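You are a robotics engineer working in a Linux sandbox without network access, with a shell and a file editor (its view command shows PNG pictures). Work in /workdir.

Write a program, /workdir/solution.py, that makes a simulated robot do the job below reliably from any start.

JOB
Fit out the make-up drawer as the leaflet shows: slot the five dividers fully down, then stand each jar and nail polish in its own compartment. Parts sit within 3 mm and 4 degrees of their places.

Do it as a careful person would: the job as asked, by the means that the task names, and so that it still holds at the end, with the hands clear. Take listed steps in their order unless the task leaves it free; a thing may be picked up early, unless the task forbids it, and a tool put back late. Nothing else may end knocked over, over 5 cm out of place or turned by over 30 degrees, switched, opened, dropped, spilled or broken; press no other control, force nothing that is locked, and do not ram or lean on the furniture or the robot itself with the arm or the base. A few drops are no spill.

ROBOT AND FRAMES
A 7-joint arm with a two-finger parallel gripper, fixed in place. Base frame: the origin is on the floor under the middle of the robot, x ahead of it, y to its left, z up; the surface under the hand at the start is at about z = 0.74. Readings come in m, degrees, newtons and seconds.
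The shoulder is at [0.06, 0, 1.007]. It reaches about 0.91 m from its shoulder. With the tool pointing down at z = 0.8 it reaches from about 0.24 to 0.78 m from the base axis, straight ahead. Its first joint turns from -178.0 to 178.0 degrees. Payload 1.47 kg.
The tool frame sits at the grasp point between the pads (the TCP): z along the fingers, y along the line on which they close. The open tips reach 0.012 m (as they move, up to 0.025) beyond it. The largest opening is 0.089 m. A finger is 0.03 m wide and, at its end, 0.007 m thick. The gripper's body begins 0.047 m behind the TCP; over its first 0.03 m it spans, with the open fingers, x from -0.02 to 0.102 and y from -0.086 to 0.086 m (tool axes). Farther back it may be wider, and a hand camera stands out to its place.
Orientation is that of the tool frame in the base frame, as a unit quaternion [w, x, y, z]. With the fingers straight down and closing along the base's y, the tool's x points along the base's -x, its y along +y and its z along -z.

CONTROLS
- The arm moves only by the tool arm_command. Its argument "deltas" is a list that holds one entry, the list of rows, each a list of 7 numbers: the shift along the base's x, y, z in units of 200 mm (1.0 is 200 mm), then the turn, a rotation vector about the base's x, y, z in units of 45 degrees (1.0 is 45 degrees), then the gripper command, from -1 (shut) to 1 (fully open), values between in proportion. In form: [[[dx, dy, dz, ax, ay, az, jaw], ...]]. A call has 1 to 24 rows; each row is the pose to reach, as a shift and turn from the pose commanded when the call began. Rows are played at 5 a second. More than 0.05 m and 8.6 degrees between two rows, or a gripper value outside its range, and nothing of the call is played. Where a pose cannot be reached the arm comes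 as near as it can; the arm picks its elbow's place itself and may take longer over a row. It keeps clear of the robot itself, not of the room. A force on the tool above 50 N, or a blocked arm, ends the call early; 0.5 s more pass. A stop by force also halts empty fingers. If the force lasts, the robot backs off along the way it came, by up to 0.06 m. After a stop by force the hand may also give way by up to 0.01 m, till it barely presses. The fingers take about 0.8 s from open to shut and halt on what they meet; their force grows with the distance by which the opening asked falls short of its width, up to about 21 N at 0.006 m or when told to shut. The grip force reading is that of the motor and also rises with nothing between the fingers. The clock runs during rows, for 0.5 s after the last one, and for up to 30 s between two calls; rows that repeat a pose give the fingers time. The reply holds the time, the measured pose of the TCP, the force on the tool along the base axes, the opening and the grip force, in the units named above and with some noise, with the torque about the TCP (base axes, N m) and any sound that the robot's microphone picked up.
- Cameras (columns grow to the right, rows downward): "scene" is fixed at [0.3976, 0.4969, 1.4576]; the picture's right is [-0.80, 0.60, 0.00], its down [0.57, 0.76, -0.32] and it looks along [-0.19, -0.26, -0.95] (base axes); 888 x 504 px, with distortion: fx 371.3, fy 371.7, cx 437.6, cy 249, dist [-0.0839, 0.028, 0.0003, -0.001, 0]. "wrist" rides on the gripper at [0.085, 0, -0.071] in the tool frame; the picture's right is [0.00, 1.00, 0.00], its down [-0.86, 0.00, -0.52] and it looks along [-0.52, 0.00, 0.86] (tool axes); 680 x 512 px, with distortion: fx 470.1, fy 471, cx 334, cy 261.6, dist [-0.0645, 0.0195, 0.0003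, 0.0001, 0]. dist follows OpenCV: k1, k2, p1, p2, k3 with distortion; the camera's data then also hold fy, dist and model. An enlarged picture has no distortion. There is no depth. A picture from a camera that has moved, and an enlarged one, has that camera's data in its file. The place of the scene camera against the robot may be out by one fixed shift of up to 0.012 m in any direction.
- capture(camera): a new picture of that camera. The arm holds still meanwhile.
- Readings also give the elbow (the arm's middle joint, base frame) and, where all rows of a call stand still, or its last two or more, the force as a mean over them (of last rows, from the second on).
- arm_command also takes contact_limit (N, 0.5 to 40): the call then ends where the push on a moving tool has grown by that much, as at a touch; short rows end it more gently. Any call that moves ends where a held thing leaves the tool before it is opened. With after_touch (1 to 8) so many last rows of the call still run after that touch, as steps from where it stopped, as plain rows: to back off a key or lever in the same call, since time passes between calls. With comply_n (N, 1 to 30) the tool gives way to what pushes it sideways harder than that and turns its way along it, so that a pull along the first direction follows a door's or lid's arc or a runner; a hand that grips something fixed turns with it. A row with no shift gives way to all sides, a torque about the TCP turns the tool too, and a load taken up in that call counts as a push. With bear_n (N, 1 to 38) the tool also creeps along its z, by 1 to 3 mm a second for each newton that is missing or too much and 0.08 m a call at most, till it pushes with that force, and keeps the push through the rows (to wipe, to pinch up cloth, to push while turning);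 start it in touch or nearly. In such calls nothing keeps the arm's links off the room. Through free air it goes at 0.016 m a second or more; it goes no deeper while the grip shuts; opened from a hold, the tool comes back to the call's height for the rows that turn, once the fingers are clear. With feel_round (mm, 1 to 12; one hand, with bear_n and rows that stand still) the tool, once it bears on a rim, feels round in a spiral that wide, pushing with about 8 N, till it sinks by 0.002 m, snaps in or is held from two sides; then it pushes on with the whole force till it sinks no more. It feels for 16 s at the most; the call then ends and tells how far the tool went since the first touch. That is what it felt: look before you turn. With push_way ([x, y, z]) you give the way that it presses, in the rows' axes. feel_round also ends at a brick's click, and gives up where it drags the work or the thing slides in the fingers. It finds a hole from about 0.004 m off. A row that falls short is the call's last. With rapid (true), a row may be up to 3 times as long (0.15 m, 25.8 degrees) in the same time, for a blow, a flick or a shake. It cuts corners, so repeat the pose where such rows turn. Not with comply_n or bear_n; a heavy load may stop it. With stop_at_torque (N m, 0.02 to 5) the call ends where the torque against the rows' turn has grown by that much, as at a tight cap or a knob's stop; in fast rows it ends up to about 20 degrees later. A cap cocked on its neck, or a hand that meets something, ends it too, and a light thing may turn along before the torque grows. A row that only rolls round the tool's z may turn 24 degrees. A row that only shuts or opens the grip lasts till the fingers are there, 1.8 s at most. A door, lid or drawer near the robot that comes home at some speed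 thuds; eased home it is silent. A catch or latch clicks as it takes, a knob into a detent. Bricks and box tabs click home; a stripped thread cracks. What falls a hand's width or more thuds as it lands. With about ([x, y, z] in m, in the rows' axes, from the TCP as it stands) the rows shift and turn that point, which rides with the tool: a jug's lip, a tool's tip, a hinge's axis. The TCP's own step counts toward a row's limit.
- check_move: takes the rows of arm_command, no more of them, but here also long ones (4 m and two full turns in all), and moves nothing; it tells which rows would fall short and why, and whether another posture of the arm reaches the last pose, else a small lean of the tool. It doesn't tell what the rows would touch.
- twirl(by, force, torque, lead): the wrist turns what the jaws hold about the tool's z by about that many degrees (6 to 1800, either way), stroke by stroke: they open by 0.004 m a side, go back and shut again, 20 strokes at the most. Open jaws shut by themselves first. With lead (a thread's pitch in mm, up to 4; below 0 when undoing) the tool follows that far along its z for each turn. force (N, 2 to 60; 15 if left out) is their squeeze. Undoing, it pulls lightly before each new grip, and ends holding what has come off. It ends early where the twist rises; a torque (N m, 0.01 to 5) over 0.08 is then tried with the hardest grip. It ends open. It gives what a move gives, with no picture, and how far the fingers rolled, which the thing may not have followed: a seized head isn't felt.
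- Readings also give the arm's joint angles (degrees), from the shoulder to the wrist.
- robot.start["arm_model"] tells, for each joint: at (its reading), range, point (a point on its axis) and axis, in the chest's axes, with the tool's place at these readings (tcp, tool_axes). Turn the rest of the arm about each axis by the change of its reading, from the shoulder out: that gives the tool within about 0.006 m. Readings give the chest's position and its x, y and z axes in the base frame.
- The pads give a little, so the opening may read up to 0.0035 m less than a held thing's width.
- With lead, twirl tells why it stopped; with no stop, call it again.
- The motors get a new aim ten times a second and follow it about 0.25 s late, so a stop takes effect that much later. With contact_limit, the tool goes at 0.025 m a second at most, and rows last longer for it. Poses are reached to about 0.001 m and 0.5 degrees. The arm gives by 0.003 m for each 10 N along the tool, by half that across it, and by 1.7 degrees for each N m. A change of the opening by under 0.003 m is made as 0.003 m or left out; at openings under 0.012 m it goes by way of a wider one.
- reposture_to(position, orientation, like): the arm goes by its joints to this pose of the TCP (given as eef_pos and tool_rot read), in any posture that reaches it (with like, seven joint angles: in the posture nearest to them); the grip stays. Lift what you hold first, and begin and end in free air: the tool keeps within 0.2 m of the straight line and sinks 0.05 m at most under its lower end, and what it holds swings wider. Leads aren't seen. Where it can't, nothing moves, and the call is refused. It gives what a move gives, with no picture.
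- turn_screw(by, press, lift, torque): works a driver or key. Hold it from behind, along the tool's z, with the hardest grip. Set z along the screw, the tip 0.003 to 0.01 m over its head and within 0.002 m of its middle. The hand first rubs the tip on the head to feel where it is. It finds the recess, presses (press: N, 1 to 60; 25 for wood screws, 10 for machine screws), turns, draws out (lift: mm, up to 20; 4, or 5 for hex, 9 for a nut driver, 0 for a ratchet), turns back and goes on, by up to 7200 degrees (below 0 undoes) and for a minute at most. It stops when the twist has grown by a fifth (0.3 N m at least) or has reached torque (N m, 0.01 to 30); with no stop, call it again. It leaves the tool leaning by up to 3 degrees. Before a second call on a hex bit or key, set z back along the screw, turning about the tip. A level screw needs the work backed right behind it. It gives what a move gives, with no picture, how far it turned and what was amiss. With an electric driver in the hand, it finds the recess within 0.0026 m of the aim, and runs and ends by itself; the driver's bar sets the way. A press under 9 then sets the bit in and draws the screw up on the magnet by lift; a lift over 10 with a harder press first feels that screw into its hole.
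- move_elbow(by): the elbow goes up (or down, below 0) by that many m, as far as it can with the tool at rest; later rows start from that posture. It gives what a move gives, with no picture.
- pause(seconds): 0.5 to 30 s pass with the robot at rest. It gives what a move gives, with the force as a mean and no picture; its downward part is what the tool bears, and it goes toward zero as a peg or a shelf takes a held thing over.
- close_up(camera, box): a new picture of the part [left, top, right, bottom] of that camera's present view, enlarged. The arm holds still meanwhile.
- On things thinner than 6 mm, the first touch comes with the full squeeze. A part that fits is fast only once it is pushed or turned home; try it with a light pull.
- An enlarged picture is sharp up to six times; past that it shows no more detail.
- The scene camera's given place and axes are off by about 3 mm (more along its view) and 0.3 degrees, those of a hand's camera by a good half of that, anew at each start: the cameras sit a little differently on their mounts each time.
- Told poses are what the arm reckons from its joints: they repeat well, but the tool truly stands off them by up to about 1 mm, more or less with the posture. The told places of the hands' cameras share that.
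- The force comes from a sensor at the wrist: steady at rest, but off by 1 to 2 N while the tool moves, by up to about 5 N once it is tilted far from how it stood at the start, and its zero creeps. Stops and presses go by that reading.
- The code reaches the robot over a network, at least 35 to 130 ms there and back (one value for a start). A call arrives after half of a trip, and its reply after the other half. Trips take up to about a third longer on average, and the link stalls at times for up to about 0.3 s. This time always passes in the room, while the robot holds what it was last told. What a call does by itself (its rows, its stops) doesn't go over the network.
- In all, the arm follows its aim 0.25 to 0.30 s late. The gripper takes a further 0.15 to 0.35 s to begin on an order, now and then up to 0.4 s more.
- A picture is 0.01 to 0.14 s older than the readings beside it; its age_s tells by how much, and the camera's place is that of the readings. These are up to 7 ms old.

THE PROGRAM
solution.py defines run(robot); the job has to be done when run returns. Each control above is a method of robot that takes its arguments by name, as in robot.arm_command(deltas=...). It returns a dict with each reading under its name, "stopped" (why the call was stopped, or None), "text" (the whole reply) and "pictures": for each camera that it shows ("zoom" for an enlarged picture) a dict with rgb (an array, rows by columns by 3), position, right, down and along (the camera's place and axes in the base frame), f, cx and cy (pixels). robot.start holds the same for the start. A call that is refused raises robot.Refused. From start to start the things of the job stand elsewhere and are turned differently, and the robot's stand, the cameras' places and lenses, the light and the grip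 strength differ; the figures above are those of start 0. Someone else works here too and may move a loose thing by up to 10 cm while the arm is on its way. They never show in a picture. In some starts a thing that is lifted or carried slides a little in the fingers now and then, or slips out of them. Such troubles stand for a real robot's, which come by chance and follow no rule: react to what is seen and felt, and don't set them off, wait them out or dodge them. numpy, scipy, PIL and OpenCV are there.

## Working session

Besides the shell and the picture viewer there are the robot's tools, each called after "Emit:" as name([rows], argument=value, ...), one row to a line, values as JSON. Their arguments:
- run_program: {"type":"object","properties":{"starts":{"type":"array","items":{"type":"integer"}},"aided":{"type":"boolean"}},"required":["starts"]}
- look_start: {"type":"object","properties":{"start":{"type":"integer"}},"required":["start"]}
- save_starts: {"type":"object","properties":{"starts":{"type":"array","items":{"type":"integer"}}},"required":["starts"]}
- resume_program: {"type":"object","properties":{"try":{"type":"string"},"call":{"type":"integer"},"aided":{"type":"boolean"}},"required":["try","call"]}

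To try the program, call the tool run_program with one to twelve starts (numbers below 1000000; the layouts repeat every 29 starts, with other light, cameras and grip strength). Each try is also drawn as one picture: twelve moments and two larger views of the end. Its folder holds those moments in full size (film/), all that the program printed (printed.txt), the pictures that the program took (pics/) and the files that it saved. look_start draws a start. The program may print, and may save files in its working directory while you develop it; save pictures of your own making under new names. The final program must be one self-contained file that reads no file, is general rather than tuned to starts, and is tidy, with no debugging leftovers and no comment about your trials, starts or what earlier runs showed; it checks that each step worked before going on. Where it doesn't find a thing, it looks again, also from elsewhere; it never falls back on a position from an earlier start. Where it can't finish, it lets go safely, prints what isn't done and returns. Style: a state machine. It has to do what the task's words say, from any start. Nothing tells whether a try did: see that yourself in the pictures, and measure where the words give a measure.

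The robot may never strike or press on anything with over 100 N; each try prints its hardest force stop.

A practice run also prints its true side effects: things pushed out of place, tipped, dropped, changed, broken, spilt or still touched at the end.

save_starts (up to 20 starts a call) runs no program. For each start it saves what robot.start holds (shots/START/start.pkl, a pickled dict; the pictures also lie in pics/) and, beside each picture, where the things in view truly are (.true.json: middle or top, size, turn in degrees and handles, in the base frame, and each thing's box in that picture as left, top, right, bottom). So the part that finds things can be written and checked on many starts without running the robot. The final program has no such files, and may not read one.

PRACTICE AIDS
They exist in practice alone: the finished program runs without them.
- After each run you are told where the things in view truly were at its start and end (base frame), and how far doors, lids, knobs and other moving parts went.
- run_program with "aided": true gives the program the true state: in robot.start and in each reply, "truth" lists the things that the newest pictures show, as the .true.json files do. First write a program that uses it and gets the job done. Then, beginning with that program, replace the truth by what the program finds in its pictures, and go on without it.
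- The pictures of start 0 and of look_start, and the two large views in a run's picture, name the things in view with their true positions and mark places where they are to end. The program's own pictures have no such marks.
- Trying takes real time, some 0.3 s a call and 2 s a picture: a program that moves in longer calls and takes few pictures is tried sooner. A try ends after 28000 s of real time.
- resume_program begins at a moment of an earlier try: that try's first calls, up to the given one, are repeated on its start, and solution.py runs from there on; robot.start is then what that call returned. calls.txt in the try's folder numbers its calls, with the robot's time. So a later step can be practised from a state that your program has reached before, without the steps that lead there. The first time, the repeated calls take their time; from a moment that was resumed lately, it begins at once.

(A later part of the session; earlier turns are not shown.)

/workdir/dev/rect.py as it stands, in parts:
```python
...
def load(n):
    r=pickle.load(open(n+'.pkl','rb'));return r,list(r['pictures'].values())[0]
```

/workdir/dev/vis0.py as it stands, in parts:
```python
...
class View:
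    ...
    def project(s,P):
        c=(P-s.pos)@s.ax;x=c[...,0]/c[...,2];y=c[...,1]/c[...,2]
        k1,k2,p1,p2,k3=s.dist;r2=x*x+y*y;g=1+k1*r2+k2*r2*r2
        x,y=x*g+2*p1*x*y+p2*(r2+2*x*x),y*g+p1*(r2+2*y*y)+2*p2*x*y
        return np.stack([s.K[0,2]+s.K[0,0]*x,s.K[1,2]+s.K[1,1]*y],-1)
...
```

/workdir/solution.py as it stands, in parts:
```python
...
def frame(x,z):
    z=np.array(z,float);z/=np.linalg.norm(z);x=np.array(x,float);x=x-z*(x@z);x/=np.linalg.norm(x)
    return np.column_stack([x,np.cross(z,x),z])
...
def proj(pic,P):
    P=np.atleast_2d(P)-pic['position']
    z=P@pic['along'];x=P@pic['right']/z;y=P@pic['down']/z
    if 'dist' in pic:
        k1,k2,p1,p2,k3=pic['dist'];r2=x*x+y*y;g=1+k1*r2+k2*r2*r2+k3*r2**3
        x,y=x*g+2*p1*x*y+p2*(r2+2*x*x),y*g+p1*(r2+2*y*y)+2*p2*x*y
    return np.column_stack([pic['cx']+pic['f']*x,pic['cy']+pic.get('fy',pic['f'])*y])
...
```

```bash
cd /workdir && head -24 $(ls -d runs/* | tail -1)/printed.txt
```

```text
rep [-0.2  0.1 -0.1] [-0.11 -0.04  0.03] [0.2, 0.0, 0.3] 0.0887 3.5
 [0. 0. 0.] [0. 0. 0.] [-0.2  0.   0. ] [-0.11 -0.04  0.18] [0.0, 0.0, 0.0] 0.0887 4.5
 [0. 0. 0.] [0. 0. 0.] [-0.2  0.   0. ] [-0.11 -0.04  0.18] [0.1, -0.1, 0.1] 0.0887 5.5
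 [0. 0. 0.] [0. 0. 0.] [-0.2  0.   0. ] [-0.11 -0.04  0.18] [-0.1, -0.1, 0.0] 0.0887 6.5
 [0. 0. 0.] [0. 0. 0.] [-0.2  0.   0. ] [-0.11 -0.04  0.18] [0.0, 0.0, -0.1] 0.0887 7.5
 [0.5 0.  0. ] [0. 0. 0.] [ 0.6  0.  -0.1] [-0.11 -0.04  0.03] [0.2, 0.0, 0.1] 0.0887 8.4
 [0.5 0.  0. ] [0. 0. 0.] [-0.1  0.  -0.1] [-0.11 -0.04  0.18] [0.1, 0.0, 0.1] 0.0887 9.4
 [0.5 0.  0. ] [0. 0. 0.] [0.4 0.  0.1] [-0.11 -0.04  0.03] [0.3, 0.0, 0.2] 0.0887 10.4
 [0. 0. 0.] [0.  0.  0.2] [0.2 0.  0.1] [-0.11 -0.04 -0.02] [0.2, -0.1, 0.1] 0.0887 11.4
 [0. 0. 0.] [0.  0.  0.2] [0.2 0.  0.1] [-0.11 -0.04 -0.22] [0.3, -0.1, 0.2] 0.0887 12.3
 [0. 0. 0.] [0.  0.  0.2] [0.2 0.  0.1] [-0.11 -0.04  0.05] [0.1, 0.0, 0.0] 0.0887 13.3
 [  0.   0. -10.] [0. 0. 0.] [-0.6 -0.7  0.1] [-0.11 -0.04  0.05] [-0.1, 0.1, 0.0] 0.0887 14.3
 [  0.   0. -10.] [0. 0. 0.] [-0.3  0.  -0.3] [-0.11 -0.04  0.05] [0.2, -0.1, -0.1] 0.0887 15.3
 [  0.   0. -10.] [0. 0. 0.] [-0.1 -0.2 -0.2] [-0.11 -0.04  0.05] [0.3, 0.4, -0.1] 0.0887 16.2
 [  0.   0. -10.] [0. 0. 0.] [-0.1  0.1  0.4] [-0.11 -0.04  0.05] [0.2, -0.2, -0.1] 0.0887 17.4
cl [ 0.  0. 10.] [0. 0. 0.] [-0.4 -0.3 -0.5] [-0.11 -0.04  0.05] [0.2, -0.2, -0.1] 0.0887 18.6
cl [ 0.  0. 10.] [0. 0. 0.] [0.1 0.1 0.3] [-0.11 -0.04  0.05] [-0.1, -0.2, -0.1] 0.0887 19.7
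cl [ 0.  0. 10.] [0. 0. 0.] [0. 0. 0.] [-0.11 -0.04  0.05] [-0.1, 0.0, -0.2] 0.0887 20.9
 [ 50. -50.   0.] [ 0.  0. 40.] [ 0.2 -0.3 -0.1] [ 0.16 -0.01 -0.06] [-0.1, -0.4, -0.1] 0.0887 22.7
 [ 50. -50.   0.] [ 0.  0. 40.] [ 0.1 -0.5  0.2] [-0.15  0.21  0.14] [-0.3, -0.4, 0.1] 0.0887 24.4
 [-50.  50.   0.] [  0.   0. -40.] [0.1 0.4 0.3] [-0.07  0.25  0.1 ] [0.0, -0.1, 0.1] 0.0887 26.6
 [-50.  50.   0.] [  0.   0. -40.] [ 0.1 -0.2  0. ] [ 0.    0.   -0.06] [-0.1, 0.0, -0.2] 0.0887 28.8
jaw0 [0. 0. 0.] [0. 0. 0.] [ 0.  -0.1  0. ] [0.   0.   0.05] [0.0, 0.0, -0.1] 0.0441 30.2
jaw0.05 [0. 0. 0.] [0. 0. 0.] [ 0.  -0.1  0. ] [0.   0.   0.05] [0.1, 0.2, -0.2] 0.0471 31.5
```

Emit:
save_starts(starts=[29,30,32,37,38,41,44,46,47,49,50,52,53,55,56,57,58,61,70,76])

```text
shots/29: start.pkl, pics/000_scene.true.json, pics/000_wrist.true.json
shots/30: start.pkl, pics/000_scene.true.json, pics/000_wrist.true.json
shots/32: start.pkl, pics/000_scene.true.json, pics/000_wrist.true.json
shots/37: start.pkl, pics/000_scene.true.json, pics/000_wrist.true.json
shots/38: start.pkl, pics/000_scene.true.json, pics/000_wrist.true.json
shots/41: start.pkl, pics/000_scene.true.json, pics/000_wrist.true.json
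shots/44: start.pkl, pics/000_scene.true.json, pics/000_wrist.true.json
shots/46: start.pkl, pics/000_scene.true.json, pics/000_wrist.true.json
shots/47: start.pkl, pics/000_scene.true.json, pics/000_wrist.true.json
shots/49: start.pkl, pics/000_scene.true.json, pics/000_wrist.true.json
shots/50: start.pkl, pics/000_scene.true.json, pics/000_wrist.true.json
shots/52: start.pkl, pics/000_scene.true.json, pics/000_wrist.true.json
shots/53: start.pkl, pics/000_scene.true.json, pics/000_wrist.true.json
shots/55: start.pkl, pics/000_scene.true.json, pics/000_wrist.true.json
shots/56: start.pkl, pics/000_scene.true.json, pics/000_wrist.true.json
shots/57: start.pkl, pics/000_scene.true.json, pics/000_wrist.true.json
shots/58: start.pkl, pics/000_scene.true.json, pics/000_wrist.true.json
shots/61: start.pkl, pics/000_scene.true.json, pics/000_wrist.true.json
shots/70: start.pkl, pics/000_scene.true.json, pics/000_wrist.true.json
shots/76: start.pkl, pics/000_scene.true.json, pics/000_wrist.true.json
```

```bash
cd /workdir && df -h . | tail -1 && cat > dev/data.py <<'E'
import pickle,json,os,numpy as np
def starts(): return sorted(int(s) for s in os.listdir('/workdir/shots'))
def shot(s):
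    d=pickle.load(open(f'/workdir/shots/{s}/start.pkl','rb'))
    t={c:json.load(open(f'/workdir/shots/{s}/pics/000_{c}.true.json'))['things'] for c in ('scene','wrist')}
    return d,t
def drawer_truth(t):
    d=[x for x in t if x['name']=='make-up drawer'][0];y=np.radians(d['yaw'])
    return np.array([d['centre'][0]-np.sin(y)*.0125,d['centre'][1]+np.cos(y)*.0125,y])
E
python3 -c "
import sys;sys.path.insert(0,'dev')
from data import *
from vis0 import *
from collections import defaultdict
S=defaultdict(list)
for s in starts():
    d,t=shot(s)
    for c in ('scene','wrist'):
        v=View(d['pictures'][c]);h,w=v.rgb.shape[:2]
        for x in t[c]:
            n=x['name'];P=np.array(x['centre'])
            if 'polish' in n:
                if x['tilt']>10: continue
                P=P-[0,0,.016]
                dd=v.pos-P;dd[2]=0;P=P+dd/np.linalg.norm(dd)*.014+[0,0,.008]
            elif 'jar' in n: pass
            elif 'shirt' in n: P=P+[0,0,.01]
            elif 'long' in n: P=P+[0,0,.015]
            elif 'board' in n:
                y=np.radians(x['yaw']);P=P+np.array([np.sin(y),-np.cos(y),0])*.16-np.array([np.cos(y),np.sin(y),0])*.2
            elif 'make-up' in n: P=P-[0,0,.03]
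            else: continue
            uv=v.project(P).round().astype(int)
            if 3<uv[0]<w-3 and 3<uv[1]<h-3: S[n].append(np.median(v.rgb[uv[1]-1:uv[1]+2,uv[0]-1:uv[0]+2].reshape(-1,3),0))
for n,L in S.items():
    L=np.array(L,np.float32);hsv=cv2.cvtColor(L[None]/255,cv2.COLOR_RGB2HSV)[0]
    H=hsv[:,0];m=np.degrees(np.angle(np.exp(1j*np.radians(H)).mean()));H=(H-m+180)%360-180+m
    q=[3,10,50,90,97]
    print(n,len(L),'H',np.percentile(H,q).round(),'S',np.percentile(hsv[:,1],q).round(2),'V',np.percentile(hsv[:,2],q).round(2))
"
python3 -c "
import sys;sys.path.insert(0,'/workdir/dev')
from data import *
for s in (26,27,28):
    d,t=shot(s);print([(x['name'],x['centre'],x.get('tilt')) for x in t['scene'] if x.get('tilt',1)])
"
```

```text
/dev/vda        252G  1.7G   80G   3% /
make-up drawer 78 H [-120.    0.   43.  210.  219.] S [0.   0.01 0.04 0.11 0.16] V [0.43 0.46 0.86 0.97 1.  ]
long divider 107 H [ 31.  32.  37. 164. 183.] S [0.11 0.16 0.48 0.77 0.81] V [0.12 0.15 0.25 0.59 0.78]
pink jar 92 H [-76. -32. -17.  -7.  -1.] S [0.1  0.22 0.33 0.4  0.41] V [0.11 0.44 0.7  0.85 0.92]
blue jar 87 H [-153. -150. -147. -144. -141.] S [0.09 0.48 0.59 0.68 0.71] V [0.12 0.28 0.55 0.72 0.78]
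yellow jar 83 H [36. 45. 50. 54. 55.] S [0.22 0.55 0.66 0.75 0.77] V [0.14 0.52 0.75 0.88 0.94]
red nail polish 92 H [ -7.  -4.  -1.   7. 127.] S [0.02 0.35 0.75 0.82 0.86] V [0.12 0.22 0.49 0.69 0.93]
teal nail polish 91 H [154. 168. 177. 183. 187.] S [0.16 0.48 0.71 0.86 0.9 ] V [0.14 0.17 0.42 0.59 0.71]
green work board 48 H [101. 120. 154. 172. 175.] S [0.13 0.17 0.21 0.25 0.28] V [0.22 0.26 0.43 0.49 0.51]
purple nail polish 76 H [-159. -126.  -96.   -0.   31.] S [0.01 0.04 0.49 0.63 0.66] V [0.15 0.2  0.45 0.85 0.95]
folded teal t-shirt 38 H [154. 157. 165. 179. 181.] S [0.21 0.28 0.33 0.39 0.39] V [0.28 0.29 0.45 0.54 0.6 ]
[('purple t-shirt', [0.015, 0.803, 0.773], None)]
[]
[('yellow jar', [0.525, 0.203, 0.764], 90)]
```

```bash
mkdir -p /workdir/dev/src && cd /workdir/dev/src && cat > p1_base.py <<'E'
"""Fit out the make-up drawer: five dividers, then the jars, then the nail polishes.

Everything is found by fitting models of the parts to pictures. The job is a state
machine (class Job); each state checks its result and names the state that follows.
Lengths are in metres, angles in radians, poses are 4 x 4 matrices in the base frame.
"""
from dataclasses import dataclass, field, replace
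from functools import cached_property, lru_cache
from itertools import product

import cv2
import numpy as np
from scipy.optimize import least_squares
from scipy.spatial.transform import Rotation

DEG = np.pi / 180
UP = np.array([0.0, 0.0, 1.0])


# ---------------------------------------------------------------- geometry

def unit(v):
    v = np.asarray(v, float)
    return v / np.maximum(np.linalg.norm(v, axis=-1, keepdims=True), 1e-12)


def wrap(angle):
    return (angle + np.pi) % (2 * np.pi) - np.pi


def turn(vector):
    return cv2.Rodrigues(np.asarray(vector, float))[0]


def turn_vector(matrix):
    return Rotation.from_matrix(matrix).as_rotvec()


def make_pose(place=(0, 0, 0), axes=np.eye(3)):
    pose = np.eye(4)
    pose[:3, :3], pose[:3, 3] = axes, place
    return pose


def level_pose(place, yaw):
    return make_pose(place, turn(UP * yaw))


def axes_from(x, z):
    """Axes with the given z, and with x as near as it can be to the given one."""
    z = unit(z)
    x = unit(x - z * (np.asarray(x) @ z))
    return np.column_stack([x, np.cross(z, x), z])


def apply(pose, points):
    return np.asarray(points, float) @ pose[:3, :3].T + pose[:3, 3]


def invert(pose):
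    return make_pose(-pose[:3, :3].T @ pose[:3, 3], pose[:3, :3].T)


def nudge(pose, change):
    """The pose shifted by change[:3] and turned by change[3:], in its own axes."""
    return pose @ make_pose(change[:3], turn(change[3:]))


def shifted(pose, shift):
    return make_pose(pose[:3, 3] + shift, pose[:3, :3])


def yaw_of(pose):
    return np.arctan2(pose[1, 0], pose[0, 0])


def tilt_of(pose):
    return np.arccos(np.clip(pose[2, 2], -1, 1))


def gap(a, b):
    """Distance and angle between two poses."""
    return (np.linalg.norm(a[:3, 3] - b[:3, 3]),
            np.linalg.norm(turn_vector(a[:3, :3].T @ b[:3, :3])))


def heading(yaw):
    return np.array([np.cos(yaw), np.sin(yaw), 0.0])


# ---------------------------------------------------------------- the parts

TABLE_Z = 0.740
BOARD_Z = 0.749
BOARD_HALF = (0.350, 0.180)

# The drawer's frame: under the middle of its inside, x to the right, y to the back.
INSIDE_HALF = (0.132, 0.097)
WALL, LINER, SLOT = 0.012, 0.004, 0.005
FLOOR_TOP, LINER_TOP, WALL_TOP, FRONT_TOP = 0.006, 0.050, 0.068, 0.078
SLOTS_X = (-0.065, 0.0, 0.065)
SLOTS_Y = (-0.032, 0.032)
COLUMNS_X = (-0.0975, -0.0325, 0.0325, 0.0975)
ROWS_Y = (0.0635, 0.0, -0.0635)

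DIVIDER_LENGTH = {'long': 0.263, 'short': 0.193}
DIVIDER_HEIGHT, DIVIDER_THICK, CHAMFER = 0.040, 0.004, 0.002
RACK = (('long', -0.325), ('long', -0.291),
        ('short', -0.257), ('short', -0.223), ('short', -0.189))

WHITE, WOOD, GREEN, OTHER = range(4)


@dataclass(eq=False)
class Body:
    """A rigid thing made of boxes: rows of low corner, high corner and material."""
    boxes: np.ndarray
    pose: np.ndarray

    def at(self, pose):
        return replace(self, pose=pose)


def drawer_boxes():
    a, b = INSIDE_HALF
    boxes = [(-a, -b, 0, a, b, FLOOR_TOP, WHITE),
             (-a - WALL, -b, 0, -a, b + WALL, WALL_TOP, WHITE),
             (a, -b, 0, a + WALL, b + WALL, WALL_TOP, WHITE),
             (-a, b, 0, a, b + WALL, WALL_TOP, WHITE),
             (-0.152, -b - WALL, 0, 0.152, -b, FRONT_TOP, WHITE),
             (-0.013, -b - WALL - 0.025, 0.026, 0.013, -b - WALL, 0.052, OTHER)]
    for y, (x0, x1) in product((-b, b - LINER), between_slots(a, SLOTS_X)):
        boxes.append((x0, y, FLOOR_TOP, x1, y + LINER, LINER_TOP, WOOD))
    for x, (y0, y1) in product((-a, a - LINER), between_slots(b, SLOTS_Y)):
        boxes.append((x, y0, FLOOR_TOP, x + LINER, y1, LINER_TOP, WOOD))
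    return np.array(boxes)


def between_slots(half, slots):
    ends = [-half] + [s + side * SLOT / 2 for s in slots for side in (-1, 1)] + [half]
    return list(zip(ends[::2], ends[1::2]))


def divider_boxes(kind):
    """A divider about its middle; the long ones are notched from above, the short from below."""
    a, t, h = DIVIDER_LENGTH[kind] / 2, DIVIDER_THICK / 2, DIVIDER_HEIGHT / 2
    way, slots = (1, SLOTS_X) if kind == 'long' else (-1, SLOTS_Y)
    spans = [(-a + CHAMFER, a - CHAMFER, 0, -h), (-a, a, 0, -h + CHAMFER)]
    for x0, x1 in between_slots(a, slots):
        spans += [(x0, x1, 0, h - CHAMFER), (x0 + CHAMFER, x1 - CHAMFER, 0, h)]
    return np.array([(x0, -t, min(way * z0, way * z1), x1, t, max(way * z0, way * z1), WOOD)
                     for x0, x1, z0, z1 in spans])


def board_boxes():
    a, b = BOARD_HALF
    boxes = [(-a, -b, TABLE_Z - BOARD_Z, a, b, 0, GREEN)]
    for (kind, x), side in product(RACK, (-1, 1)):
        y = side * (DIVIDER_LENGTH[kind] / 2 - 0.034)
        boxes.append((x - 0.010, y - 0.010, 0, x + 0.010, y + 0.010, 0.015, OTHER))
    return np.array(boxes)


def rack_pose(x):
    """Where a divider stands in its rack, in the board's frame."""
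    return level_pose((x, 0, DIVIDER_HEIGHT / 2), np.pi / 2)


def slot_poses(kind):
    """Where the dividers of a kind belong, in the drawer's frame."""
    z = FLOOR_TOP + DIVIDER_HEIGHT / 2
    if kind == 'long':
        return [level_pose((0, y, z), 0) for y in SLOTS_Y]
    return [level_pose((x, 0, z), np.pi / 2) for x in SLOTS_X]


def placed_boxes(boxes, pose):
    """Boxes carried over by a pose that turns them by right angles."""
    a, b = apply(pose, boxes[:, :3]), apply(pose, boxes[:, 3:6])
    return np.column_stack([np.minimum(a, b), np.maximum(a, b), boxes[:, 6]])

E
cat > p2_vision.py <<'E'

# ---------------------------------------------------------------- pictures

# Hue (degrees), its tolerance, and the range of saturation.
COLOURS = {'pink': (341, 20, 0.17, 0.56), 'blue': (213, 15, 0.38, 1.1),
           'yellow': (52, 11, 0.42, 1.1), 'red': (358, 14, 0.56, 1.1),
           'purple': (270, 26, 0.33, 1.1), 'teal': (174, 22, 0.47, 1.1),
           WOOD: (30, 15, 0.38, 1.1), GREEN: (150, 55, 0.09, 0.48)}

# Mixes of red, green and blue that are higher on the first material than on the second.
CONTRAST = {(WHITE, WOOD): (-0.45, 0, 1), (WHITE, GREEN): (1, -0.6, 0), (WOOD, GREEN): (1, -1, 0)}


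def ramp(value, middle, width):
    return np.clip((value - middle) / width + 0.5, 0, 1)


class View:
    """A picture freed of distortion, with its camera. `hidden` marks pixels of no use."""
    BORDER = 20

    def __init__(self, picture):
        f, cx, cy = picture['f'], picture['cx'], picture['cy']
        lens = np.array([[f, 0, cx], [0, picture.get('fy', f), cy], [0, 0, 1]])
        self.f, self.centre = f, np.array([cx, cy]) + self.BORDER
        flat = np.array([[f, 0, self.centre[0]], [0, f, self.centre[1]], [0, 0, 1]])
        height, width = picture['rgb'].shape[:2]
        self.size = (width + 2 * self.BORDER, height + 2 * self.BORDER)
        x, y = cv2.initUndistortRectifyMap(lens, np.array(picture.get('dist', np.zeros(5)), float),
                                           None, flat, self.size, cv2.CV_32FC1)
        self.rgb = cv2.remap(picture['rgb'].astype(np.float32), x, y, cv2.INTER_CUBIC,
                             borderMode=cv2.BORDER_REPLICATE).clip(0, 255)
        self.hidden = ((x < 1) | (y < 1) | (x > width - 2) | (y > height - 2)).astype(np.uint8)
        left, _, right = np.linalg.svd(np.column_stack([picture[k] for k in ('right', 'down', 'along')]))
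        self.told = make_pose(picture['position'], left @ right)
        self.pose = self.told
        self._maps = {}

    def correct(self, mounting):
        self.pose = nudge(self.told, mounting)

    @property
    def eye(self):
        return self.pose[:3, 3]

    def project(self, points):
        seen = (points - self.eye) @ self.pose[:3, :3]
        return seen[..., :2] / np.maximum(seen[..., 2:], 1e-3) * self.f + self.centre

    def rays(self, pixels):
        flat = (np.asarray(pixels, float) - self.centre) / self.f
        return unit(np.concatenate([flat, np.ones_like(flat[..., :1])], -1) @ self.pose[:3, :3].T)

    def on_level(self, pixels, z):
        rays = self.rays(pixels)
        return self.eye + rays * (z - self.eye[2]) / np.minimum(rays[..., 2:], -1e-3)

    @staticmethod
    def sample(image, pixels, outside=0.0):
        grid = pixels.reshape(pixels.shape[0], -1, 2).astype(np.float32)
        values = cv2.remap(image, grid, None, cv2.INTER_LINEAR, borderValue=(outside,) * 3)
        return values.reshape(pixels.shape[:-1] + image.shape[2:])

    def shows(self, pixels):
        return self.sample(self.hidden, pixels, 1) == 0

    def outline(self, points):
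        """The convex outline of some points in the picture."""
        return cv2.convexHull(self.project(points).clip(-2e4, 2e4).astype(np.float32))[:, 0]

    def hide(self, points):
        cv2.fillConvexPoly(self.hidden, self.outline(points).round().astype(np.int32), 1)

    @cached_property
    def hsv(self):
        return cv2.split(cv2.cvtColor(cv2.GaussianBlur(self.rgb, (0, 0), 0.8) / 255, cv2.COLOR_RGB2HSV))

    def likeness(self, colour):
        """How much each pixel looks like a colour or a material, from 0 to 1."""
        if colour not in self._maps:
            hue, saturation, value = self.hsv
            if colour == WHITE:
                like = ramp(-saturation, -0.30, 0.12) * ramp(value, 0.45, 0.6) * (1 - self.likeness(GREEN))
            else:
                middle, tolerance, low, high = COLOURS[colour]
                off = abs((hue - middle + 180) % 360 - 180)
                like = (ramp(-off, -tolerance, 6) * ramp(saturation, low, 0.08)
                        * ramp(-saturation, -high, 0.08) * ramp(value, 0.08, 0.05))
            self._maps[colour] = like.astype(np.float32)
        return self._maps[colour]


# ---------------------------------------------------------------- finding things made of boxes

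def cast(eye, rays, bodies, ground):
    """The material that each ray meets first, and how far away."""
    material = np.full(len(rays), ground)
    distance = (TABLE_Z - eye[2]) / np.minimum(rays[:, 2], -1e-3)
    for body in bodies:
        origin, local = apply(invert(body.pose), eye), rays @ body.pose[:3, :3]
        inverse = 1 / np.where(abs(local) < 1e-9, 1e-9, local)[:, None]
        a, b = (body.boxes[:, :3] - origin) * inverse, (body.boxes[:, 3:6] - origin) * inverse
        enter, leave = np.minimum(a, b).max(2), np.maximum(a, b).min(2)
        enter[(enter > leave) | (enter < 0)] = np.inf
        nearer = enter.min(1) < distance
        material[nearer] = body.boxes[enter.argmin(1), 6][nearer]
        distance[nearer] = enter.min(1)[nearer]
    return material, distance


def search_body(view, body, reach, yaws, step, ground=GREEN, margin=0.03, count=500):
    """Try a grid of level places round the body's pose; return the best and its score (0 to 1)."""
    rng = np.random.default_rng(0)
    low, high = body.boxes[:, :3].min(0), body.boxes[:, 3:6].max(0)
    edge = np.array([margin, margin, 0])
    span = np.arange(-reach, reach + step / 2, step)
    shifts = np.array([(x, y, 0) for x, y in product(span, span) if np.hypot(x, y) <= reach + step / 2])
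    moved = (shifts @ view.pose[:3, :3]).astype(np.float32)
    middle = body.pose[:3, 3] + (low + high) / 2 * UP
    blur = max(0.5, 0.4 * step * view.f / np.linalg.norm(middle - view.eye))
    maps = {m: cv2.GaussianBlur(np.where(view.hidden, np.float32(0.35), view.likeness(m)), (0, 0), blur)
            for m in (WHITE, WOOD, GREEN)}
    aims = rng.uniform(low - edge, high + edge, (4 * count, 3))
    best = (body.pose, 0.0)
    for yaw in yaws:
        pose = body.pose @ level_pose((0, 0, 0), yaw)
        rays = unit(apply(pose, aims) - view.eye)
        material, distance = cast(view.eye, rays, [body.at(pose)], ground)
        seen = ((rays * distance[:, None]) @ view.pose[:3, :3]).astype(np.float32)
        scores = []
        for m, like in maps.items():
            points = seen[material == m][:count // 3]
            if len(points) > 10:
                spots = points[None] + moved[:, None]
                pixels = spots[..., :2] / np.maximum(spots[..., 2:], 1e-3) * view.f + view.centre
                scores.append(view.sample(like, pixels, 0.35).mean(1))
        score = np.mean(scores, 0)
        if score.max() > best[1]:
            best = (shifted(pose, shifts[score.argmax()]), float(score.max()))
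    return best


def edge_points(boxes, spacing=0.006):
    """Points along the edges of the boxes, the edges' directions, and weights."""
    points, ways, weights = [], [], []
    for box, axis in product(boxes[boxes[:, 6] != OTHER], range(3)):
        length = box[3 + axis] - box[axis]
        if length > 0.012:
            along, weight = np.linspace(0.004, length - 0.004, int(length / spacing)), 1.0
        elif axis == 1 and np.all(boxes[:, 6] == WOOD):
            along, weight = [length / 2], 2.0
        else:
            continue
        for t, corner in product(along, product((0, 1), repeat=2)):
            share = np.insert(np.array(corner, float), axis, t / length)
            points.append(box[:3] + share * (box[3:6] - box[:3]))
            ways.append(np.eye(3)[axis])
            weights.append(weight)
    return np.array(points), np.array(ways), np.array(weights)


def profiles(view, image, pixels, normals, reach):
    """An image's values on short lines across an outline, at half-pixel steps."""
    steps = np.arange(-reach - 1, reach + 1.01, 0.5)
    along = normals[:, ::-1] * (1, -1)
    grid = (pixels[:, None, None] + normals[:, None, None] * steps[:, None, None]
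            + along[:, None, None] * np.array([-1.5, -0.5, 0.5, 1.5])[:, None])
    return view.sample(image, grid).mean(2), steps


def steepest(values, steps):
    """Where each profile rises most, and how much; nothing if that is at one of its ends."""
    rise = values[:, 4:] - values[:, :-4] + values[:, 3:-1] - values[:, 1:-3]
    rows, peak = np.arange(len(rise)), rise.argmax(1)
    inner = np.clip(peak, 1, rise.shape[1] - 2)
    a, b, c = rise[rows, inner - 1], rise[rows, inner], rise[rows, inner + 1]
    place = steps[2:-2][inner] + np.clip(0.25 * (a - c) / np.minimum(a - 2 * b + c, -1e-6), -0.5, 0.5)
    return place, np.where(peak == inner, b, 0.0)


@dataclass
class Marks:
    """Edge points of a model, each with the spot and normal found for it in a view."""
    view: View
    points: np.ndarray
    pixels: np.ndarray
    normals: np.ndarray
    weights: np.ndarray
    expected: int

    def misses(self, pose):
        return ((self.view.project(apply(pose, self.points)) - self.pixels) * self.normals).sum(1)


def find_marks(view, body, edges, others, ground, reach):
    points, ways, weights = edges
    world = apply(body.pose, points)
    pixels = view.project(world)
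    along = view.project(apply(body.pose, points + ways * 0.001)) - pixels
    normals = unit(along)[:, ::-1] * (-1, 1)
    keep = ((np.linalg.norm(along, axis=1) > 0.25) & view.shows(pixels + normals * (reach + 2))
            & view.shows(pixels - normals * (reach + 2)))
    sides = {}
    for offset in (-0.3, 0.3, -2.5, 2.5):
        rays = view.rays(pixels[keep] + normals[keep] * offset)
        material, distance = np.full(len(keep), OTHER), np.zeros(len(keep))
        material[keep], distance[keep] = cast(view.eye, rays, [body, *others], ground)
        sides[offset] = material, distance
        keep &= material != OTHER
        if offset == 0.3:
            depth = np.minimum(distance, sides[-0.3][1]) - np.linalg.norm(world - view.eye, axis=1)
            keep &= (material != sides[-0.3][0]) & (abs(depth) < 0.002)
        elif abs(offset) > 1:
            keep &= material == sides[np.sign(offset) * 0.3][0]
    points, pixels, normals, weights = points[keep], pixels[keep], normals[keep], weights[keep]
    if not keep.any():
        return Marks(view, points, pixels, normals, weights, 0)
    mixes = np.array([CONTRAST[b, a] if (b, a) in CONTRAST else -np.array(CONTRAST[a, b])
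                      for a, b in zip(sides[-0.3][0][keep], sides[0.3][0][keep])])
    colours, steps = profiles(view, view.rgb, pixels, normals, reach)
    place, rise = steepest((colours * mixes[:, None]).sum(2), steps)
    found = rise > 10
    pixels = pixels + normals * place[:, None]
    return Marks(view, points[found], pixels[found], normals[found], weights[found], len(found))


@dataclass
class Fit:
    """A fitted pose, the share and number of edge points that bear it out, and its uncertainty."""
    pose: np.ndarray
    support: float = 0.0
    count: int = 0
    sigma: np.ndarray = field(default_factory=lambda: np.ones(6))
    marks: list = field(default_factory=list)


def solve(misses, start, spread, scale):
    """Robust least squares with a prior round zero. Returns the values and their uncertainty."""
    def terms(x):
        r = misses(x * spread) / scale
        return np.concatenate([np.sign(r) * np.sqrt(np.log1p(r * r)), x])
    result = least_squares(terms, start / spread, method='lm', max_nfev=30 * len(start))
    return result.x * spread, np.sqrt(np.diag(np.linalg.inv(result.jac.T @ result.jac))) * spread


def fit_body(views, body, spread, others=(), ground=GREEN, reaches=(7, 4, 2.5, 2)):
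    """Fit a body's edges to the views; `spread` tells how far each part of its pose may be off."""
    edges, spread, change = edge_points(body.boxes), np.array(spread), np.zeros(6)
    for reach in reaches:
        guess = body.at(nudge(body.pose, change))
        marks = [find_marks(view, guess, edges, others, ground, reach) for view in views]
        if sum(len(m.points) for m in marks) < 12:
            return Fit(body.pose)

        def misses(change):
            pose = nudge(body.pose, change)
            return np.concatenate([m.misses(pose) * m.weights for m in marks])
        change, sigma = solve(misses, change, spread, max(0.7, reach / 3))
    pose = nudge(body.pose, change)
    count = int(sum((abs(m.misses(pose)) < 1).sum() for m in marks))
    return Fit(pose, count / sum(m.expected for m in marks), count, sigma, marks)


def calibrate(fits):
    """The hand camera's error of mounting, from fits of a level body in several views."""
    groups, anchors = [], []
    for fit in fits:
        if not anchors or gap(fit.pose, anchors[-1])[0] > 0.012 or gap(fit.pose, anchors[-1])[1] > 1.5 * DEG:
            anchors.append(level_pose((*fit.pose[:2, 3], BOARD_Z), yaw_of(fit.pose)))
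        groups.append(len(anchors) - 1)
    spread = np.concatenate([[0.002] * 3, [0.2 * DEG] * 3, [0.01, 0.01, 0.02] * len(anchors),
                             [0.0002] * 3 * len(fits)])

    def misses(x):
        places = x[6:6 + 3 * len(anchors)].reshape(-1, 3)
        slack = x[6 + 3 * len(anchors):].reshape(-1, 3)
        terms = []
        for fit, group, shift in zip(fits, groups, slack):
            marks = fit.marks[0]
            marks.view.correct(x[:6])
            pose = anchors[group] @ level_pose((*places[group, :2], 0), places[group, 2])
            terms.append(marks.misses(shifted(pose, shift)))
        return np.concatenate(terms)
    return solve(misses, np.zeros(len(spread)), spread, 1.0)[0][:6]


def find_board_middle(view):
    """The middle of the largest green patch at the table's height within the arm's range."""
    span = np.arange(-1.1, 1.1, 0.01)
    grid = np.stack([*np.meshgrid(span, span), np.full((len(span),) * 2, BOARD_Z)], -1)
    green = view.sample(view.likeness(GREEN), view.project(grid))
    green *= (grid - view.eye) @ view.pose[:3, 2] > 0.05
    cover = cv2.GaussianBlur(green, (0, 0), 15)
    near = np.linalg.norm(grid - grid.reshape(-1, 3)[cover.argmax()], axis=-1) < 0.4
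    weights = green * near
    return None if weights.sum() < 150 else (grid * weights[..., None]).sum((0, 1)) / weights.sum()

E
cat > ../build.sh <<'E'
#!/bin/bash
# build.sh [dev]: join the parts; with "dev" add the logging wrapper
cd /workdir
cat dev/src/p*.py > dev/sol.py
cp dev/sol.py solution.py
if [ -n "$1" ]; then cat dev/wrap.py >> solution.py; fi
if [ -n "$2" ]; then cat "$2" >> solution.py; fi
python3 -m py_compile solution.py
E
chmod +x ../build.sh; ../build.sh; cd /workdir; cat > dev/t1.py <<'E'
import sys,time;sys.path.insert(0,'/workdir/dev')
from sol import *
from data import *
for s in starts():
    d,t=shot(s);tr=drawer_truth(t['scene']);t0=time.time()
    v=View(d['pictures']['scene'])
    m=find_board_middle(v)
    face=np.arctan2(m[1],m[0])-np.pi/2
    b=Body(drawer_boxes(),level_pose(m,face))
    p,sc=search_body(v,b,.3,np.arange(-90,90,10)*DEG,.015)
    p,sc2=search_body(v,b.at(p),.02,np.arange(-8,9,2)*DEG,.004)
    print(s,((m[:2]-tr[:2])*1e3).round(),'|',((p[:2,3]-tr[:2])*1e3).round(),round((yaw_of(p)-tr[2])/DEG),round(sc,2),round(sc2,2),round(time.time()-t0,1))
E
python3 dev/t1.py | paste - - 
```

```text
0 [ 192. -224.] | [-7.  5.] 0 0.6 0.79 0.5	1 [ 221. -216.] | [-9. -6.] -1 0.52 0.68 0.5
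2 [ 172. -248.] | [-16.   0.] 0 0.63 0.7 0.5	3 [ 260. -258.] | [ 249. -377.] -91 0.41 0.42 0.6
4 [ 254. -259.] | [ 43. -41.] -2 0.46 0.53 0.6	5 [-142.   86.] | [ 1. 11.] 0 0.68 0.84 0.6
6 [ 228. -247.] | [52. -7.] -90 0.55 0.57 0.6	7 [ -18. -403.] | [  5. -83.] 1 0.46 0.53 0.5
8 [   2. -266.] | [ 2. 19.] 0 0.65 0.74 0.5	9 [ 227. -257.] | [ 16. -20.] -1 0.53 0.62 0.5
10 [-113.   21.] | [-4. -2.] 0 0.65 0.82 0.6	11 [ 224. -240.] | [17.  1.] 2 0.53 0.64 0.5
12 [ 207. -257.] | [ -3. -47.] -93 0.55 0.59 0.6	13 [-83.  81.] | [11.  2.] 1 0.61 0.73 0.6
14 [ 199. -240.] | [-4. -3.] -1 0.54 0.78 0.6	15 [ 190. -239.] | [-9. -6.] 0 0.58 0.79 0.6
16 [ 282. -263.] | [ 49. -48.] 2 0.4 0.45 0.5	17 [ 319. -337.] | [ 487. -173.] -9 0.42 0.43 0.5
18 [ 194. -246.] | [-5. -1.] 1 0.59 0.83 0.5	19 [ 184. -200.] | [-3.  2.] -1 0.59 0.78 0.5
20 [ 236. -258.] | [ 33. -40.] -1 0.52 0.57 0.5	21 [ 142. -215.] | [-12.  14.] -1 0.69 0.75 0.5
22 [ 260. -284.] | [ 57. -39.] 3 0.45 0.53 0.5	23 [ 196. -227.] | [ 5. -6.] -1 0.67 0.77 0.6
24 [ 194. -220.] | [3. 9.] 0 0.71 0.83 0.6	25 [ 228. -203.] | [ 7. -0.] -1 0.62 0.69 0.5
26 [ 202. -219.] | [ 7. -5.] 0 0.57 0.67 0.6	27 [ 163. -209.] | [-10.  -3.] 1 0.68 0.73 0.6
28 [ 209. -252.] | [ -2. -15.] 0 0.54 0.78 0.6	29 [ 211. -251.] | [ -0. -14.] -1 0.48 0.57 0.6
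30 [ 176. -224.] | [7. 5.] 1 0.76 0.84 0.6	32 [ 227. -223.] | [13.  3.] -1 0.64 0.79 0.6
37 [ -41. -285.] | [-11.   4.] -2 0.69 0.76 0.6	38 [ 204. -243.] | [-3. -2.] -1 0.57 0.82 0.6
41 [ 270. -264.] | [ 48. -42.] -3 0.45 0.49 0.5	44 [ 216. -166.] | [-5. -5.] -2 0.52 0.69 0.6
46 [ 220. -275.] | [ 24. -23.] 3 0.47 0.55 0.6	47 [ 214. -258.] | [38.  2.] -88 0.53 0.57 0.5
49 [-78.  79.] | [-11.   4.] 0 0.57 0.68 0.5	50 [ 197. -222.] | [6. 3.] -1 0.66 0.73 0.5
52 [ 183. -218.] | [-16.   3.] -1 0.61 0.79 0.6	53 [ 213. -236.] | [-2. -3.] 0 0.47 0.69 0.6
55 [-132.   55.] | [ 3. -1.] 0 0.71 0.82 0.6	56 [ 235. -261.] | [ 24. -24.] 0 0.53 0.59 0.6
57 [ 210. -261.] | [41. -6.] -89 0.55 0.56 0.6	58 [ 191. -224.] | [4. 1.] 0 0.64 0.81 0.5
61 [ 224. -238.] | [ 9. -5.] -4 0.54 0.68 0.6	70 [ 217. -252.] | [40. -1.] -83 0.52 0.52 0.6
76 [ 242. -284.] | [ 39. -39.] 0 0.49 0.56 0.5	
```

```bash
cd /workdir && python3 - <<'E'
import re
s=open('dev/src/p2_vision.py').read()
i=s.index('def find_board_middle')
s=s[:i]+'''def seek_body(view, body, reach, yaw_reach, ground=GREEN):
    """search_body from coarse to fine."""
    step, yaw_step = np.clip(reach / 12, 0.004, 0.014), min(10 * DEG, yaw_reach / 3)
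    pose, _ = search_body(view, body, reach, np.arange(-yaw_reach, yaw_reach * 1.01, yaw_step), step, ground)
    pose, _ = search_body(view, body.at(pose), 2 * step, np.linspace(-1, 1, 7) * yaw_step, step / 2.5, ground)
    return search_body(view, body.at(pose), 0.005, np.linspace(-1.5, 1.5, 7) * DEG, 0.001, ground)


def seek_drawer(view):
    """Search all of the arm's range that a view shows for the drawer, its front toward the robot."""
    best = (None, 0.0)
    for azimuth in np.arange(-180, 180, 30) * DEG:
        seed = level_pose(0.57 * heading(azimuth) + BOARD_Z * UP, azimuth - np.pi / 2)
        if view.shows(view.project(apply(seed, [(0, 0, 0), (0, 0.15, 0), (0, -0.15, 0)]))).any():
            best = max(best, seek_body(view, Body(drawer_boxes(), seed), 0.24, 90 * DEG), key=lambda b: b[1])
    pose, score = best
    if pose is not None and pose[:2, 1] @ pose[:2, 3] < 0:
        pose = pose @ level_pose((0, 0, 0), np.pi)
    return pose, score

'''
open('dev/src/p2_vision.py','w').write(s)
E
dev/build.sh; cat > dev/t1.py <<'E'
import sys,time;sys.path.insert(0,'/workdir/dev')
from sol import *
from data import *
for s in starts():
    d,t=shot(s);tr=drawer_truth(t['scene']);t0=time.time()
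    v=View(d['pictures']['scene'])
    p,sc=seek_drawer(v)
    print(s,((p[:2,3]-tr[:2])*1e3).round(),round((yaw_of(p)-tr[2])/DEG),round(sc,2),round(time.time()-t0,1))
E
python3 dev/t1.py | paste - - - -
```

```text
0 [-6.  5.] -1 0.8 4.1	1 [-8. -6.] 1 0.69 1.9	2 [-16.   0.] 0 0.7 3.3	3 [9. 1.] 0 0.75 5.6
4 [ 3. -5.] 0 0.8 5.6	5 [-0. 11.] 0 0.85 2.8	6 [ 5. -9.] 0 0.83 5.5	7 [ 3. -7.] 0 0.89 3.9
8 [ 1. 17.] -1 0.75 2.5	9 [ 3. -7.] -1 0.82 6.0	10 [-3. -2.] 0 0.83 5.8	11 [-0. 12.] 0 0.81 5.9
12 [ 2. -3.] -1 0.84 2.5	13 [11.  3.] 0 0.74 6.1	14 [-3. -2.] -1 0.8 2.5	15 [-8. -4.] 0 0.83 4.8
16 [-6.  3.] 0 0.78 3.0	17 [ 8. -6.] -1 0.72 5.9	18 [-4.  0.] 1 0.84 3.0	19 [-2.  5.] 0 0.79 3.5
20 [-3. -0.] 0 0.83 3.0	21 [-12.  12.] -1 0.75 2.4	22 [10.  5.] 2 0.82 3.7	23 [ 3. -7.] 0 0.79 5.7
24 [ 4. 11.] 0 0.86 2.3	25 [ 9. -0.] -1 0.7 5.7	26 [ 5. -6.] 0 0.68 4.8	27 [-8. -2.] 1 0.74 5.9
28 [ -3. -15.] 0 0.81 5.8	29 [-11.  -4.] 0 0.7 3.9	30 [8. 4.] -1 0.86 3.0	32 [13.  1.] 0 0.79 3.6
37 [-11.   4.] -1 0.77 1.9	38 [-5. -2.] 0 0.85 3.9	41 [11. -2.] -1 0.78 6.0	44 [-3. -5.] -1 0.7 3.8
46 [-4.  4.] 0 0.84 5.7	47 [-7.  2.] -1 0.86 3.5	49 [-10.   3.] -2 0.69 4.8	50 [7. 6.] 0 0.75 5.7
52 [-14.   5.] 0 0.81 4.0	53 [-6.  2.] -1 0.75 3.8	55 [0. 2.] 0 0.84 5.0	56 [ 7. -6.] 0 0.84 5.9
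57 [-7. -7.] 0 0.86 6.0	58 [3. 2.] 0 0.83 4.3	61 [1. 6.] -1 0.83 5.9	70 [-3.  9.] 0 0.78 4.0
76 [ 2. -2.] 0 0.87 4.8			
```

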